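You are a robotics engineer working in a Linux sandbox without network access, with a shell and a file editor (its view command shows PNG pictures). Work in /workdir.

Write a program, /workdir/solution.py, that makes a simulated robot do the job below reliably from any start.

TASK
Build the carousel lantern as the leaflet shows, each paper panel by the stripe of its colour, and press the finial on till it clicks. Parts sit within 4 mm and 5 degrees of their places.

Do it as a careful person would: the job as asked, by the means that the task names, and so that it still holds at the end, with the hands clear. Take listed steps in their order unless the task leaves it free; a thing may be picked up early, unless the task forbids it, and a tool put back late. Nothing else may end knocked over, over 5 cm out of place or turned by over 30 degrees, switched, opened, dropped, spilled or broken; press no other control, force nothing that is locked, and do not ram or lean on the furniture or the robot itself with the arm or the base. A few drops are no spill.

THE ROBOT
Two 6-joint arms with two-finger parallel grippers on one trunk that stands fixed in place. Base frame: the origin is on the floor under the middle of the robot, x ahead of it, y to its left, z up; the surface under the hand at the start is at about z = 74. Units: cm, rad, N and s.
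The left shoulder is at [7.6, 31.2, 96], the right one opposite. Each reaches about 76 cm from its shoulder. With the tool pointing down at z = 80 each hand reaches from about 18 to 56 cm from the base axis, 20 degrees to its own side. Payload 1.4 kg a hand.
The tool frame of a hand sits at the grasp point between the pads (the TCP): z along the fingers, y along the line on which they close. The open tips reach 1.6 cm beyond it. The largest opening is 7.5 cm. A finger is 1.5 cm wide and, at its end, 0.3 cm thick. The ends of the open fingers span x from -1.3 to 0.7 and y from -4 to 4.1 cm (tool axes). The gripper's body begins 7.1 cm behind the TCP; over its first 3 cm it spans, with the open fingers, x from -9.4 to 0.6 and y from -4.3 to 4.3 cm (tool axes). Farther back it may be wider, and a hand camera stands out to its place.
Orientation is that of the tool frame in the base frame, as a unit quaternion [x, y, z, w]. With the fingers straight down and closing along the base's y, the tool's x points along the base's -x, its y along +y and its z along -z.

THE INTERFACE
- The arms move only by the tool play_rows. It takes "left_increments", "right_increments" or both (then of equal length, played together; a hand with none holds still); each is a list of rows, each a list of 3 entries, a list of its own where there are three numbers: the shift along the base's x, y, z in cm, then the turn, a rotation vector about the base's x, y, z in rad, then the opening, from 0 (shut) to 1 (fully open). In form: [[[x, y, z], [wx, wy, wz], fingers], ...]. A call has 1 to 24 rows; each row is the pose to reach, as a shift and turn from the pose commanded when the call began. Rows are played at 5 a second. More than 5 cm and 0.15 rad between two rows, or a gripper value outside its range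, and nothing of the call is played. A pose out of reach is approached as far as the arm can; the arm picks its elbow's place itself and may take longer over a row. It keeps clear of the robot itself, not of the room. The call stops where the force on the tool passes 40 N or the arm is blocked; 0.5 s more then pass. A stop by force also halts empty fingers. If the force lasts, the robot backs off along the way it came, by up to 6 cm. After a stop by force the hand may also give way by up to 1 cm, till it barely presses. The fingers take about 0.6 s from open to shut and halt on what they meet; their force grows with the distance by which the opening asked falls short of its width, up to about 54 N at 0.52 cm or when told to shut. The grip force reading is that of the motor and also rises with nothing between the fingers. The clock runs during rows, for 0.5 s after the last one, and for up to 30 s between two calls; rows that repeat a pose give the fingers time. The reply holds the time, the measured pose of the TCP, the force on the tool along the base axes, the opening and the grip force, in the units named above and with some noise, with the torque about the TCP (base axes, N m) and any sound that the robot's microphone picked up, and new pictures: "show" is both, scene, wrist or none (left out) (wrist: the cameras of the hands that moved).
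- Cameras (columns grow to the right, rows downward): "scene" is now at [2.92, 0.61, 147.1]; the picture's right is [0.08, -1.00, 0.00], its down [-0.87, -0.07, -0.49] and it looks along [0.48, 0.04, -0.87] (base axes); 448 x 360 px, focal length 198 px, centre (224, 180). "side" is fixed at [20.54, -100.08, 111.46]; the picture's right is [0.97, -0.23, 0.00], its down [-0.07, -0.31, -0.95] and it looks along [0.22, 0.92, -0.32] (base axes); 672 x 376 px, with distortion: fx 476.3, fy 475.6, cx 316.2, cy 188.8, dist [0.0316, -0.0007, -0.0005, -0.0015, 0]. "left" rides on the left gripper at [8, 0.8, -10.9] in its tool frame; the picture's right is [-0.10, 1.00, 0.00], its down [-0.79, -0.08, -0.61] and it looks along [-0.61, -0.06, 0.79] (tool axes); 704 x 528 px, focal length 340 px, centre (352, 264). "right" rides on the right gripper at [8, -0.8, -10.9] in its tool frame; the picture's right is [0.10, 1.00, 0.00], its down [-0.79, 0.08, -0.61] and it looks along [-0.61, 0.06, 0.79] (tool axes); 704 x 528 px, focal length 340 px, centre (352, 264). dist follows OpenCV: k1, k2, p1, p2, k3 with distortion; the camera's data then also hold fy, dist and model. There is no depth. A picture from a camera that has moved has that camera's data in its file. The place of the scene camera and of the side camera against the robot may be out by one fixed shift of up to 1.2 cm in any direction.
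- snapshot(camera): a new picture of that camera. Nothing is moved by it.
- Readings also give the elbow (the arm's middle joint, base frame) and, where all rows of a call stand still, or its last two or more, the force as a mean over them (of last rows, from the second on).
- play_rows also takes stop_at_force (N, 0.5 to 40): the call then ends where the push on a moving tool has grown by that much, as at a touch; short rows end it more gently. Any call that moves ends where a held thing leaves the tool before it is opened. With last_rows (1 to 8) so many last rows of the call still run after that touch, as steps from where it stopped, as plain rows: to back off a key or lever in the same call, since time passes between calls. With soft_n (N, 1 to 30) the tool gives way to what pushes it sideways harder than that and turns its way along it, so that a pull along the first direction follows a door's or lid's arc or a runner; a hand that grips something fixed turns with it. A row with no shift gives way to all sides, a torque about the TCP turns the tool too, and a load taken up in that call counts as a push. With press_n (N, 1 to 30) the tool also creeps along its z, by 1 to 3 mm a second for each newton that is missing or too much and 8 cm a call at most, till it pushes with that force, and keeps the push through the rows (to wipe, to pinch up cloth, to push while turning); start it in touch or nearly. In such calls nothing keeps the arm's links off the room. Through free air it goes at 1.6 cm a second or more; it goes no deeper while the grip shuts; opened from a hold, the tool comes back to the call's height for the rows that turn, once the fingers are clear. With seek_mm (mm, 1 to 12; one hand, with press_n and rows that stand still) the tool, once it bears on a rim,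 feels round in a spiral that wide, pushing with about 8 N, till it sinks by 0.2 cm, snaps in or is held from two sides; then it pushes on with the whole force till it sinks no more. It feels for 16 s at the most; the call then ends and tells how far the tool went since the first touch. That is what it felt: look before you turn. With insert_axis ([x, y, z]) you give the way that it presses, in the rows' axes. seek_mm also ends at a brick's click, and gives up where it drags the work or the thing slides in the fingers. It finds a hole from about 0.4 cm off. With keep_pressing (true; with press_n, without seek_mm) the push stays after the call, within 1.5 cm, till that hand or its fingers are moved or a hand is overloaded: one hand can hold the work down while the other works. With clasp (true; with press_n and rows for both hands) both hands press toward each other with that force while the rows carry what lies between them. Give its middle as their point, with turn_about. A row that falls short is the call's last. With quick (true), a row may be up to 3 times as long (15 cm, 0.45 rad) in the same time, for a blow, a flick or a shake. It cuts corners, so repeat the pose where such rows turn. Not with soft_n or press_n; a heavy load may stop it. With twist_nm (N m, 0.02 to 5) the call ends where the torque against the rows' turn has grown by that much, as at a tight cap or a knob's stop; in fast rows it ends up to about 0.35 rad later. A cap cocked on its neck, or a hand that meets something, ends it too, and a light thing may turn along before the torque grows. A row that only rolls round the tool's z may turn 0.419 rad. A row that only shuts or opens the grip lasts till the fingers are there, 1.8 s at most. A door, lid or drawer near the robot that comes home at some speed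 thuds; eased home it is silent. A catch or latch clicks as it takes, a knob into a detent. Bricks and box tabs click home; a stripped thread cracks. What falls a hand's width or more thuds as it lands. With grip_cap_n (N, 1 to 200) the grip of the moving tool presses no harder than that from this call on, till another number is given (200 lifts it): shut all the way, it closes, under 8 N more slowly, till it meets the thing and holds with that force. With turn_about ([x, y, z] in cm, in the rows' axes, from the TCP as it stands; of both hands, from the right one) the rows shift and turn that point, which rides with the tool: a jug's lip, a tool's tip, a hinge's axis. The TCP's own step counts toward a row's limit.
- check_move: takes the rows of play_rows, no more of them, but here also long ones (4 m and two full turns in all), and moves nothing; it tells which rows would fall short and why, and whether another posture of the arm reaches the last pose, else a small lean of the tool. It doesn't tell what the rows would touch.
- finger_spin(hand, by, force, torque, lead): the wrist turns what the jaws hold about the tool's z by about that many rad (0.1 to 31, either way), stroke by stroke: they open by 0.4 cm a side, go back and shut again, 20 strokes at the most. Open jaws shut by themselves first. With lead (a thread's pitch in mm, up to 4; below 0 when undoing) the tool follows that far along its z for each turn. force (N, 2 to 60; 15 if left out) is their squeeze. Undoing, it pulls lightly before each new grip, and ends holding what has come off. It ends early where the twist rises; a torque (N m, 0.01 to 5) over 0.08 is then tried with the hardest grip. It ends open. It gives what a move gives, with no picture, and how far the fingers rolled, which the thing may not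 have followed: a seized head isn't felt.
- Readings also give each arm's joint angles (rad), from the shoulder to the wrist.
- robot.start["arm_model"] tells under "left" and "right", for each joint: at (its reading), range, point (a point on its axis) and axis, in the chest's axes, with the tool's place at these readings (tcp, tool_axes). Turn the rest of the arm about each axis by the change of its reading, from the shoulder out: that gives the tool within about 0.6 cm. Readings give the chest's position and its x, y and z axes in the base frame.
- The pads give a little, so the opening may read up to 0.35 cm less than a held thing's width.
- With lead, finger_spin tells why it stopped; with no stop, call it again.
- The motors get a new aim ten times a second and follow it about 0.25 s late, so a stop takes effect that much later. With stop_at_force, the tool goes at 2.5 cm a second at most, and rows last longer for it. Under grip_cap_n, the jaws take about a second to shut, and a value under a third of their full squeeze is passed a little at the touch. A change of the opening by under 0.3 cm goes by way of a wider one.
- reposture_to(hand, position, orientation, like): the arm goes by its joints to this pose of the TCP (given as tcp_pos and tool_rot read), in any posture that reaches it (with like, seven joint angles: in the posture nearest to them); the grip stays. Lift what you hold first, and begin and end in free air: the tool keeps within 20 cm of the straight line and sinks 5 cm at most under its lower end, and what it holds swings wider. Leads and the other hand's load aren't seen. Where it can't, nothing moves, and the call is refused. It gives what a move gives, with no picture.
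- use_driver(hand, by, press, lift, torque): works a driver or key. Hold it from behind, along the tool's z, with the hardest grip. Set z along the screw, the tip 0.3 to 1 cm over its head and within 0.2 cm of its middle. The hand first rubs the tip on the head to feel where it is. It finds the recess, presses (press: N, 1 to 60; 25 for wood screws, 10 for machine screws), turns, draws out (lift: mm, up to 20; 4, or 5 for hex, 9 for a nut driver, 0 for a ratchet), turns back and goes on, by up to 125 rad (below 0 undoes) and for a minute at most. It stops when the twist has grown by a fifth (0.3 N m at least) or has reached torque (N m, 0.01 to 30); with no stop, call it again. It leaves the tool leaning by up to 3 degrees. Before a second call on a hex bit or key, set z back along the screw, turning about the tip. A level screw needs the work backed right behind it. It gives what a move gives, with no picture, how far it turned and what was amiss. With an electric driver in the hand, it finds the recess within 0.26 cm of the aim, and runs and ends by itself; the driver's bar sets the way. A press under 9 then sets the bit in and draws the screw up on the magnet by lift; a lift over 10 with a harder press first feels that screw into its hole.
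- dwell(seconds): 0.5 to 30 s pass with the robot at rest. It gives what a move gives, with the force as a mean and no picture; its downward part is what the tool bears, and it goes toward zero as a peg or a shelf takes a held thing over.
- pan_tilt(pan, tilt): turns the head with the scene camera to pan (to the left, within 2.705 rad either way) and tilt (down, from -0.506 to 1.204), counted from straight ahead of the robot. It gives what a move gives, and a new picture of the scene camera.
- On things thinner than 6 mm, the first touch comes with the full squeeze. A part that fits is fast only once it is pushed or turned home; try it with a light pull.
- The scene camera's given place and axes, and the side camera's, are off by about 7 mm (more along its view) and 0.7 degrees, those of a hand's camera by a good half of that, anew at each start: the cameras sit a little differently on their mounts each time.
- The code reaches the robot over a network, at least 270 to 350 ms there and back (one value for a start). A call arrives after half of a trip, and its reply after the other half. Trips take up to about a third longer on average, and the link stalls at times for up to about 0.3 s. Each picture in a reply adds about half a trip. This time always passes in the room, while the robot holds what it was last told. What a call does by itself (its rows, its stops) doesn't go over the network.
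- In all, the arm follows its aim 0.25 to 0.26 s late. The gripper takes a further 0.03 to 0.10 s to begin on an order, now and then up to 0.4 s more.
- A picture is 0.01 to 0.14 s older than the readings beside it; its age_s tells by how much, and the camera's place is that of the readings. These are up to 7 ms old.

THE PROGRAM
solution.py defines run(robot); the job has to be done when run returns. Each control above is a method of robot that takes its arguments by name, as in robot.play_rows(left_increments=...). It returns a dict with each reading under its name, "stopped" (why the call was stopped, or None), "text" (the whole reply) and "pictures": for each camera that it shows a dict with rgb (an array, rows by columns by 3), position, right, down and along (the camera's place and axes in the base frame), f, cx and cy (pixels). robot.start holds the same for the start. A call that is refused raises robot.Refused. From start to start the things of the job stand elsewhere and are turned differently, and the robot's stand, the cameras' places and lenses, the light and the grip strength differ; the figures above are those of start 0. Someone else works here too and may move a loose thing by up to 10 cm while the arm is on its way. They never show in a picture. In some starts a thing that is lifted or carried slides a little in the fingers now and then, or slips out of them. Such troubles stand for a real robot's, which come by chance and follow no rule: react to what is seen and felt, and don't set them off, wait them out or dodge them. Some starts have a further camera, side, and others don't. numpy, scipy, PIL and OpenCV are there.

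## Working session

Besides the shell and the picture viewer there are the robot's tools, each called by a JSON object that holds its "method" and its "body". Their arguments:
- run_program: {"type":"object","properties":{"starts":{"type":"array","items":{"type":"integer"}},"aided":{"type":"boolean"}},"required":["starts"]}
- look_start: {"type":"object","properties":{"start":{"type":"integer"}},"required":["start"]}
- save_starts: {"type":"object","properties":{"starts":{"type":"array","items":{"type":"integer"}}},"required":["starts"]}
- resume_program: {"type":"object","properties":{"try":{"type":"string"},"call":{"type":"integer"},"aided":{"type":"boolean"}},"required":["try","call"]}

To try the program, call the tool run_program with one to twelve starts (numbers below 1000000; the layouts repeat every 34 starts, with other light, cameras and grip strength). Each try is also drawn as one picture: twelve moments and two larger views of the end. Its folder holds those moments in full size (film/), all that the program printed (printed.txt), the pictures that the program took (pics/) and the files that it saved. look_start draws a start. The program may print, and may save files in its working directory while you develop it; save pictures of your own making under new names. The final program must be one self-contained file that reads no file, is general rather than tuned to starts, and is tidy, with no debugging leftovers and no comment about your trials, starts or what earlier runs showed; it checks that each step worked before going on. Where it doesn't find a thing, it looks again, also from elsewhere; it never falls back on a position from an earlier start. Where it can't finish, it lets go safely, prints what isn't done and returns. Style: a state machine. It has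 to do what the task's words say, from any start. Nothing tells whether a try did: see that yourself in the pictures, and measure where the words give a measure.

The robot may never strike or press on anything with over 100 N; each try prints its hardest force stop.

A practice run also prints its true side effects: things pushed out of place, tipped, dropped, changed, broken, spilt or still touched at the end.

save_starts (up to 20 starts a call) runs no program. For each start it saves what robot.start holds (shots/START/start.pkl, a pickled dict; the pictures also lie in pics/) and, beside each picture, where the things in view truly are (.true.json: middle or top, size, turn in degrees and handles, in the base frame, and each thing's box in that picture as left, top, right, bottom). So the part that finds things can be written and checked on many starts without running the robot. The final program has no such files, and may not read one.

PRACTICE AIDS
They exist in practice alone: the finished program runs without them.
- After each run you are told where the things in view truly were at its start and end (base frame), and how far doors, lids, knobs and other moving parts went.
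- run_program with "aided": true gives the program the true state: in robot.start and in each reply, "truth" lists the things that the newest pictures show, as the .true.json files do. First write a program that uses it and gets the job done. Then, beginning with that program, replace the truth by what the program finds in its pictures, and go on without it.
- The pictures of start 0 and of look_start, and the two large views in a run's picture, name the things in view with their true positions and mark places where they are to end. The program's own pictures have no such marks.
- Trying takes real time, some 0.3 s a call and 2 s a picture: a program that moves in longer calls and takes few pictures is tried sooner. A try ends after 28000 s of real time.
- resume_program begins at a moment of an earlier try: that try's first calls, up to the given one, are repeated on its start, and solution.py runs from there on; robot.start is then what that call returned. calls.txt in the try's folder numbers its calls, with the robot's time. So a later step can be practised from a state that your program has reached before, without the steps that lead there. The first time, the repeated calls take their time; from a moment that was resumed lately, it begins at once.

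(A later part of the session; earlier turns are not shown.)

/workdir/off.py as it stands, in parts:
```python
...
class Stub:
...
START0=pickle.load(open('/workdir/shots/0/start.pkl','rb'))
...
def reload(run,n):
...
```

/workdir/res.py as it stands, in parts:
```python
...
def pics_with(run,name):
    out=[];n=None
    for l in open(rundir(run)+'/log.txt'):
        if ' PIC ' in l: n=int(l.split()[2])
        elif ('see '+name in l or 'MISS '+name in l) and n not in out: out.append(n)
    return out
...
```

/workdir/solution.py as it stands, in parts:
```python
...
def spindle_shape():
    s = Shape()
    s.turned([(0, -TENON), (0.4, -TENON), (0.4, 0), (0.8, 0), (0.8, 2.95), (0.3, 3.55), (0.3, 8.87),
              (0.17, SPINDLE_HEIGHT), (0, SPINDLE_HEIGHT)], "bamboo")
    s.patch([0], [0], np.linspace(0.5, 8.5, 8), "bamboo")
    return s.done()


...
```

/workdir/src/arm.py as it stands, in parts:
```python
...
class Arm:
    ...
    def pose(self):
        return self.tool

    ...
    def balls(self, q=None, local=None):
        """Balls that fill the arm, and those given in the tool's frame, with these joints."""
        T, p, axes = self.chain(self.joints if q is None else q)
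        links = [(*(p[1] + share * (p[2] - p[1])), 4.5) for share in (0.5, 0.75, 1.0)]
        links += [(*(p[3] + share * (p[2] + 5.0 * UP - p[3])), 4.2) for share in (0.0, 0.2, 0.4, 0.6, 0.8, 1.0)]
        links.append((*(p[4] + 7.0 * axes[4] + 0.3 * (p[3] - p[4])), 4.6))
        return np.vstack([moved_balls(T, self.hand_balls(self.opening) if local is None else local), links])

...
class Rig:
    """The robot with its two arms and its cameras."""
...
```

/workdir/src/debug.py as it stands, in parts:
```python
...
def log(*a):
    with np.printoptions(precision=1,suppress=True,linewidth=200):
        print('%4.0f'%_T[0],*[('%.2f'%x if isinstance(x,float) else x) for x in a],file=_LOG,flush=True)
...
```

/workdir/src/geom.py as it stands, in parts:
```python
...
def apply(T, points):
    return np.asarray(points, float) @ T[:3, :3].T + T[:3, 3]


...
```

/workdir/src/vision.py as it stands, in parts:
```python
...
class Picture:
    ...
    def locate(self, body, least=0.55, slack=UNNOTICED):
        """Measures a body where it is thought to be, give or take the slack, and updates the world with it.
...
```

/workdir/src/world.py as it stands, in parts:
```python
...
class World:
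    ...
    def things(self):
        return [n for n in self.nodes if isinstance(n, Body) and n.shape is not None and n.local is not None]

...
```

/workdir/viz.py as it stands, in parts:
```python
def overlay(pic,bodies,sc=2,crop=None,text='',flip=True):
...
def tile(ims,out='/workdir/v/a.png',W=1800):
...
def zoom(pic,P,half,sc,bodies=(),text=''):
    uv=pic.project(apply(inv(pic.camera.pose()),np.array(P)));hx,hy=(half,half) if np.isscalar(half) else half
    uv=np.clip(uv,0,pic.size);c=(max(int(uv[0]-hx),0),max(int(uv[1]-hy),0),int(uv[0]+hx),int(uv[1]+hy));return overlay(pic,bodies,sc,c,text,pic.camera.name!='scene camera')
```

View /workdir/v/a.png

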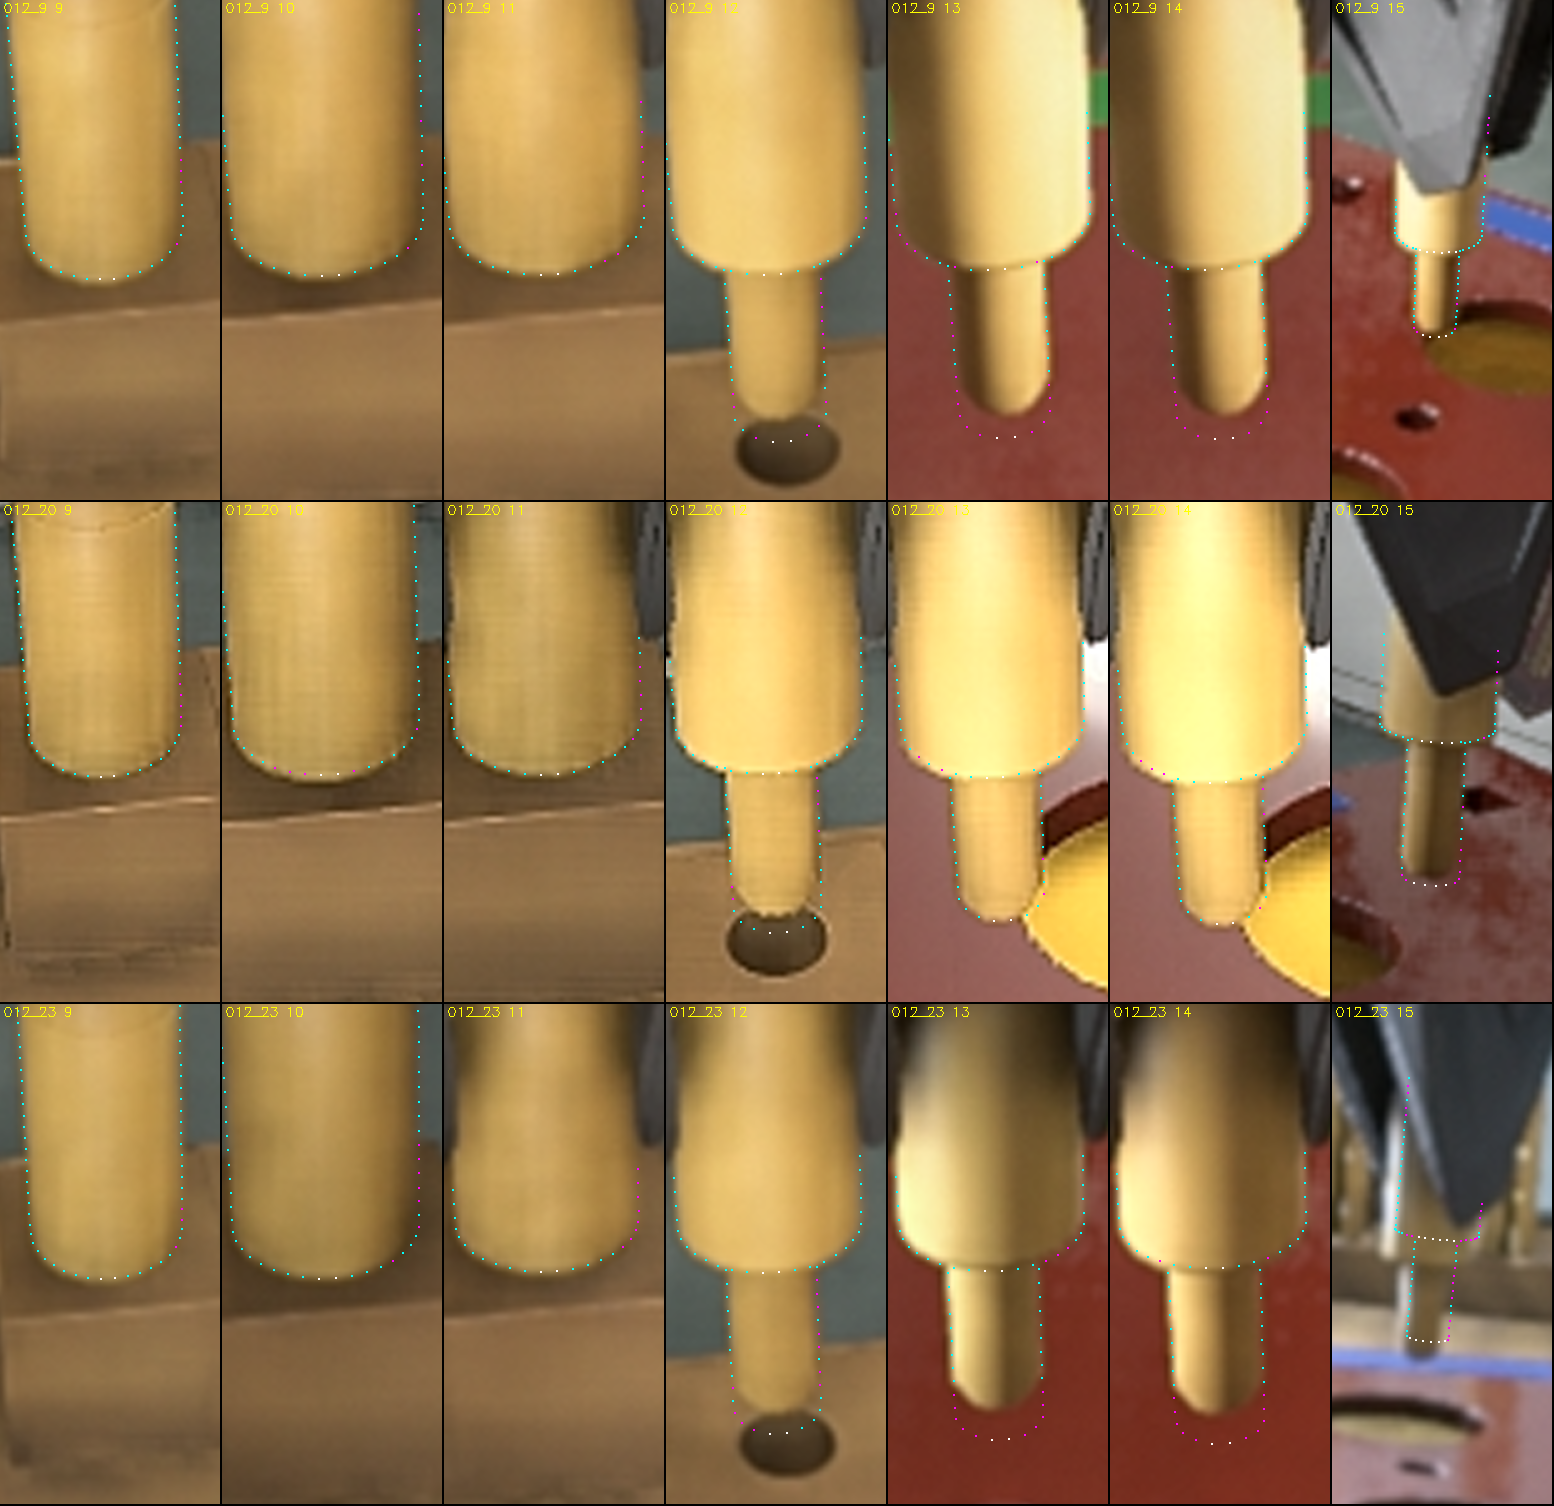

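```bash
cd /workdir; sed -i 's/s.turned(\[(0, -TENON), (0.4, -TENON), (0.4, 0),/s.turned([(0, -TENON), (0.18, -TENON), (0.4, 0.3 - TENON), (0.4, 0),/' src/shapes.py
cat > /tmp/a.py <<'E'
exec(open('/workdir/res.py').read().split("if __name__")[0])
ims=[]
def add(run,name,sel,off,half,sc):
    ns=pics_with(run,name)
    for i in sel:
        if i>=len(ns): continue
        n=ns[i];pic,B=reload(run,n);s=B[name];pic.locate(s,0.2)
        ims.append(zoom(pic,apply(s.pose(),off),half,sc,[s],'%s %d %.2f'%(run,n,getattr(pic,'last',[0])[0])))
add('012_12','post 1',(4,5,7,9),(0,0,-1),(30,40),4)
add('012_16','post 1',(5,7,9),(0,0,-1),(30,40),4)
add('012_9','carousel',range(0,10),(0,0,0),(110,80),2)
add('012_33','finial',range(0,12),(0,0,1.5),(45,55),3)
tile(ims,W=1800)
E
python /tmp/a.py
```

```text
(no output)
```

View /workdir/v/a.png

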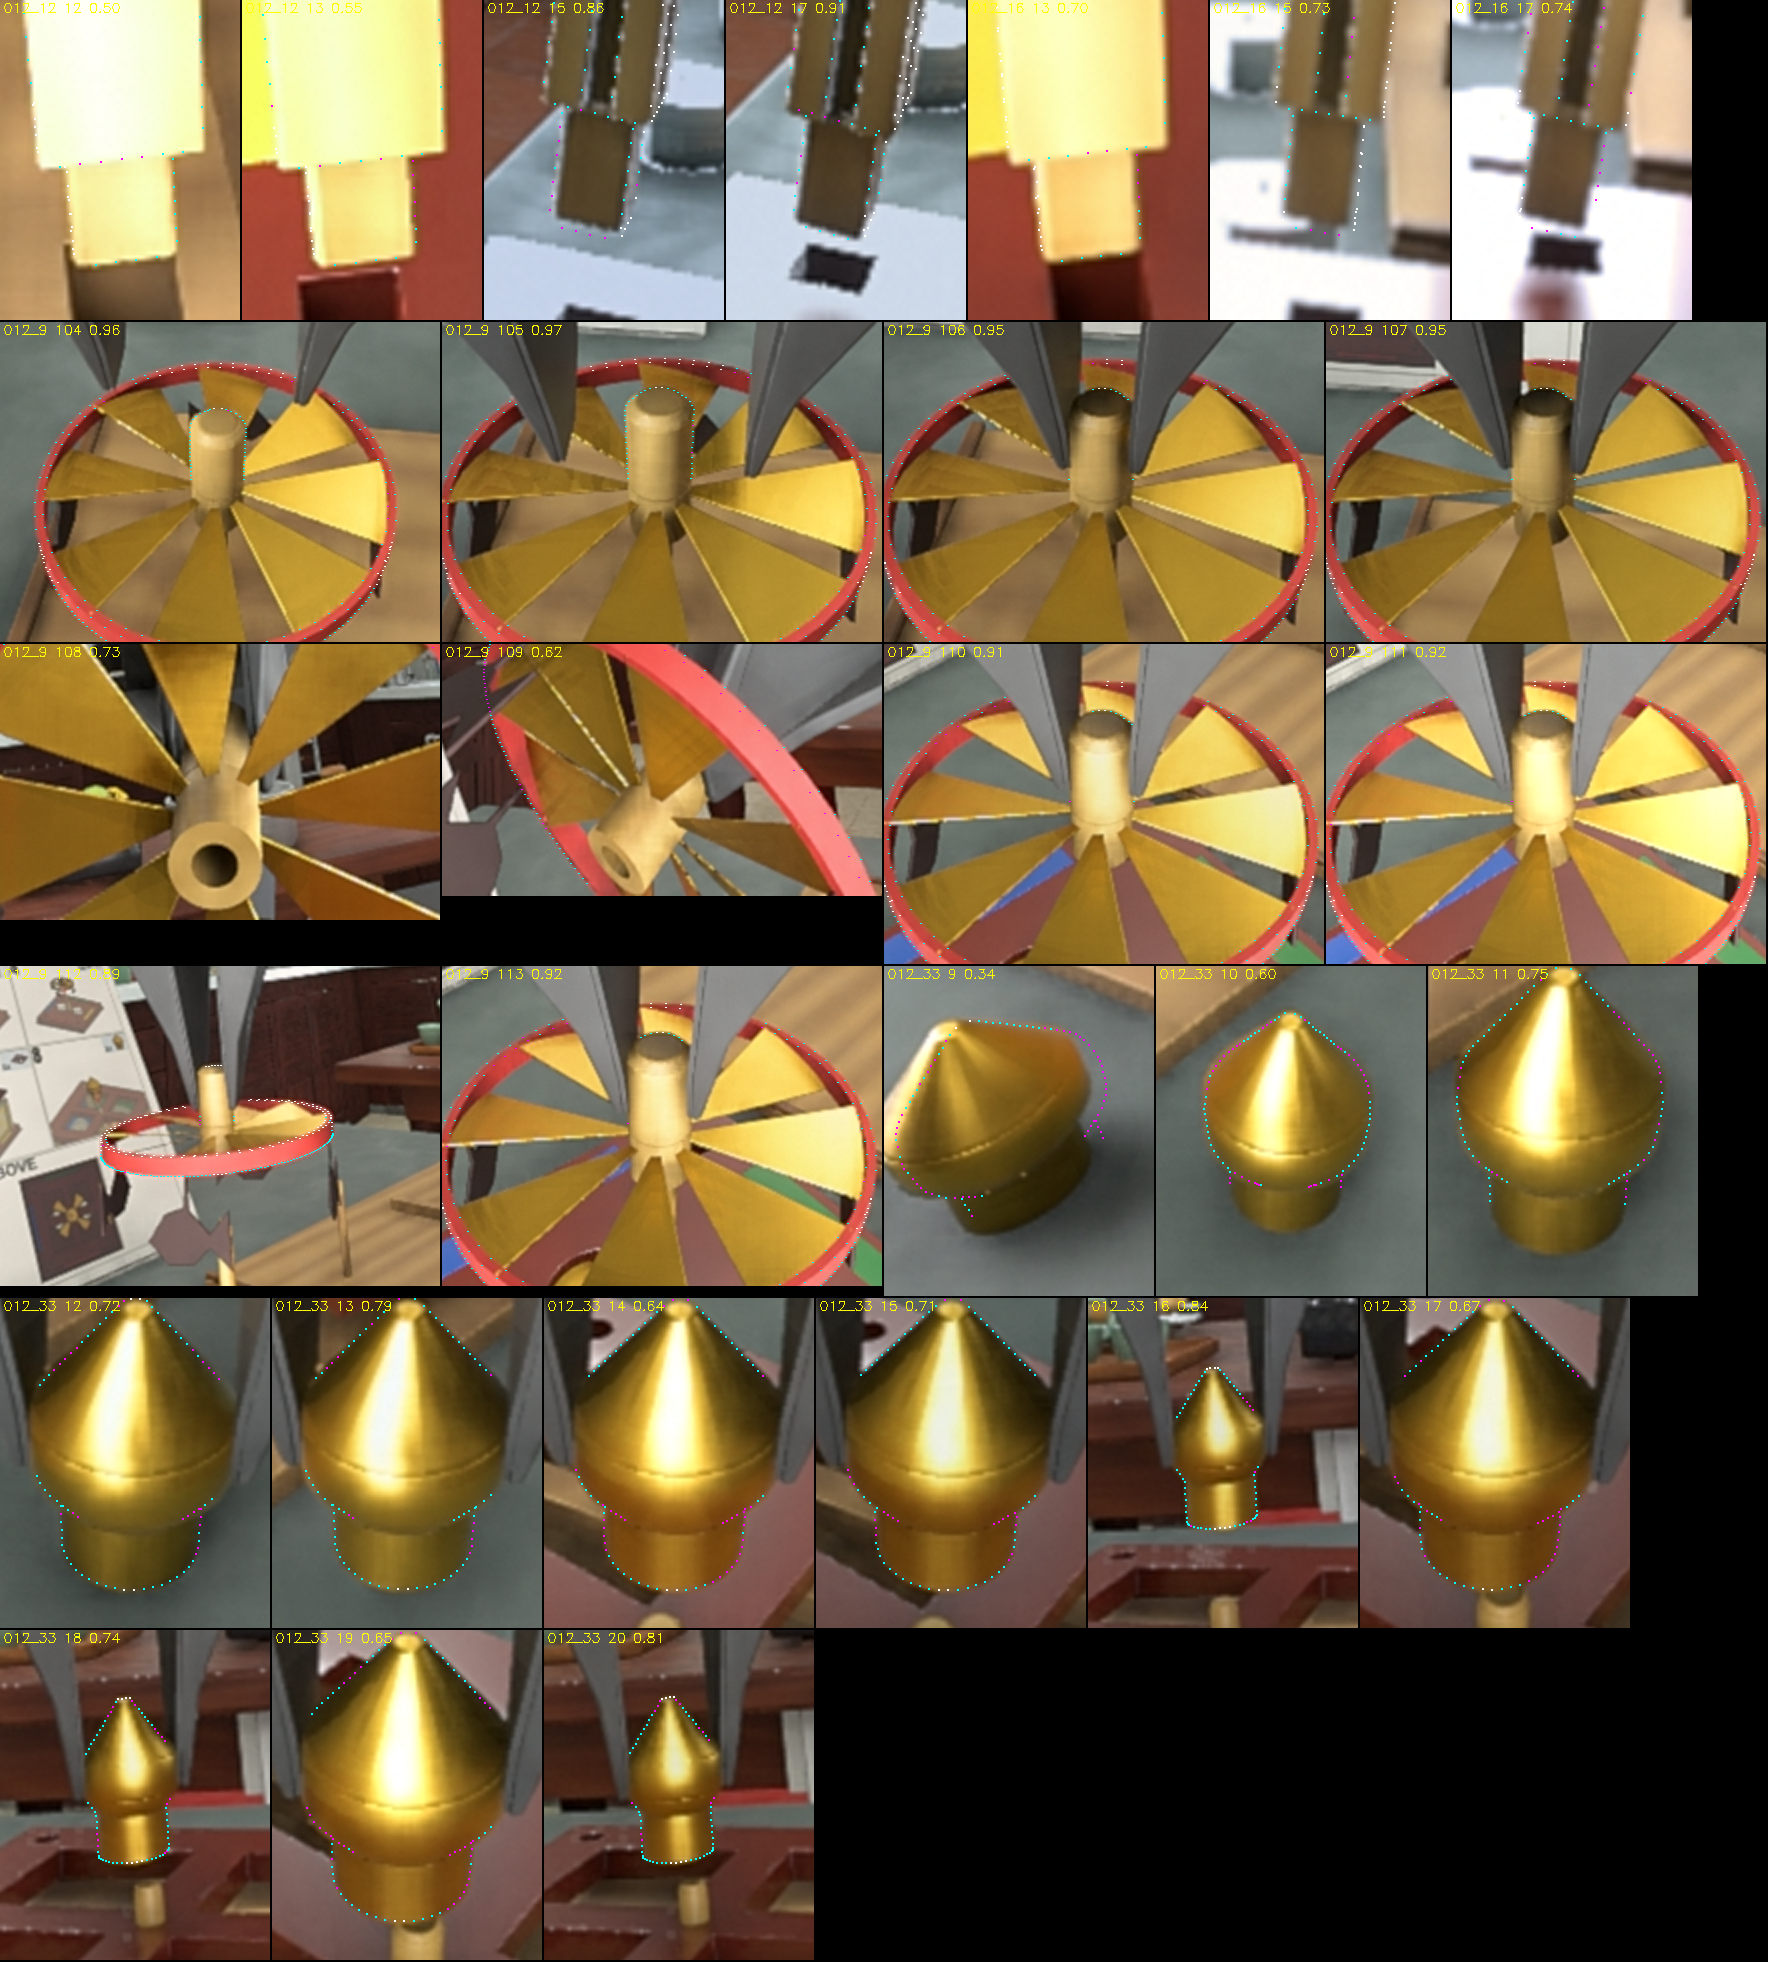

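```bash
cd /workdir; grep -h -o "NOTE.*out of reach.*" runs/0*/log.txt | sed 's/call [0-9]*//' | cut -c1-200 | sed 's/short by.*//' | sort | uniq -c | sort -rn | head; cat > /tmp/a.py <<'E'
import sys;sys.path.insert(0,'/workdir');import tt
exec(open('/workdir/off.py').read())
for run in sorted(glob.glob('runs/012_*')):
    L=open(run+'/log.txt').read().split('\n');flag=False;G=[];F=[]
    rig=Rig(Stub(START0))
    for l in L:
        if 'would meet' in l: flag=True
        if ' PIC ' in l:
            n=int(l.split()[2]);st=pickle.loads(zlib.decompress(open(f'{run}/p{n:03d}.pkl','rb').read()))['state']
            for a,s in zip(rig.arms,st['arms']): a.opening=s['opening']
            b=[a.balls(s['aim']) for a,s in zip(rig.arms,st['arms'])];D=cdist(b[0][:,:3],b[1][:,:3])-b[0][:,3:]-b[1][:,3];i,j=np.unravel_index(D.argmin(),D.shape)
            (F if flag else G).append((round(float(D.min()),1),int(i-len(b[0])),int(j-len(b[1]))));flag=False
    print(run,'ok',sorted(G)[:3],'refused',F[:8])
for s in range(34):
    print(''.join(t['name'][0] for t in sorted((t for t in tt.things(s) if 'panel' in t['name']),key=lambda t:t['centre'][0])),end=' ')
E
python /tmp/a.py
```

```text
      8 NOTE  play_rows ['left hand out of reach, approached as far as the arm can: row 2 (row 2: the arm would meet the other arm; 
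      3 NOTE  play_rows ['left hand out of reach, approached as far as the arm can: row 1 (row 1: the arm would meet the other arm; 
      2 NOTE  play_rows ['left hand out of reach, approached as far as the arm can: row 5 (row 5: the arm would meet the other arm; 
      2 NOTE  play_rows ['left hand out of reach, approached as far as the arm can: row 4 (row 4: the arm would meet the other arm; 
      2 NOTE  play_rows ['left hand out of reach, approached as far as the arm can: row 3 (row 3: the arm would meet the other arm; 
      1 NOTE  play_rows ['left hand out of reach, approached as far as the arm can: row 6 (row 6: the arm would meet the other arm; 
      1 NOTE  play_rows ["left hand out of reach, approached as far as the arm can: row 12 (row 12: the arm can't take that pose from this posture; 
      1 NOTE  play_rows ["left hand out of reach, approached as far as the arm can: row 10 (row 10: the arm would meet the robot's body; 
runs/012_start0 ok [(1.2, -1, -100), (1.2, -1, -100), (1.9, -1, -100)] refused [(1.9, -1, -100)]
runs/012_start11 ok [(0.4, -1, -106), (0.4, -1, -106), (1.3, -1, -21)] refused []
runs/012_start12 ok [(2.0, -22, -106), (2.0, -22, -106), (2.0, -1, -21)] refused []
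runs/012_start16 ok [(1.0, -1, -100), (1.0, -1, -100), (1.0, -1, -100)] refused []
runs/012_start20 ok [(4.5, -22, -106), (4.5, -22, -106), (19.3, -1, -9)] refused []
runs/012_start23 ok [(2.8, -1, -106), (2.8, -1, -106), (3.0, -1, -106)] refused []
runs/012_start25 ok [(1.5, -1, -100), (1.7, -1, -100), (1.7, -1, -100)] refused [(2.0, -1, -22), (2.5, -1, -100), (1.7, -1, -100), (2.4, -1, -100), (1.8, -1, -22), (2.1, -1, -22), (2.4, -1, -100), (1.7, -1, -100)]
runs/012_start32 ok [(4.0, -1, -106), (4.0, -1, -106), (4.3, -1, -106)] refused []
runs/012_start33 ok [(3.0, -94, -11), (3.0, -94, -11), (3.3, -94, -11)] refused []
runs/012_start36 ok [(1.6, -22, -106), (1.6, -22, -106), (1.6, -1, -21)] refused []
runs/012_start7 ok [(23.7, -1, -9), (26.5, -1, -9), (34.6, -100, -10)] refused []
runs/012_start9 ok [(2.5, -151, -56), (3.2, -154, -46), (3.2, -5, -1)] refused []
grby grby grby grby grby grby grby grby grby grby grby grby grby grby grby grby grby grby grby grby grby grby grby grby grby grby grby grby grby grby grby grby grby grby 
```

```bash
cd /workdir; cat > /tmp/a.py <<'E'
exec(open('/workdir/off.py').read())
ims=[]
for r in ('012_7','012_11','012_16','012_33'):
    pic,B=reload(r,1);ims.append(overlay(pic,[],2,None,r,False))
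tile(ims,W=1900)
E
python /tmp/a.py
```

```text
(no output)
```

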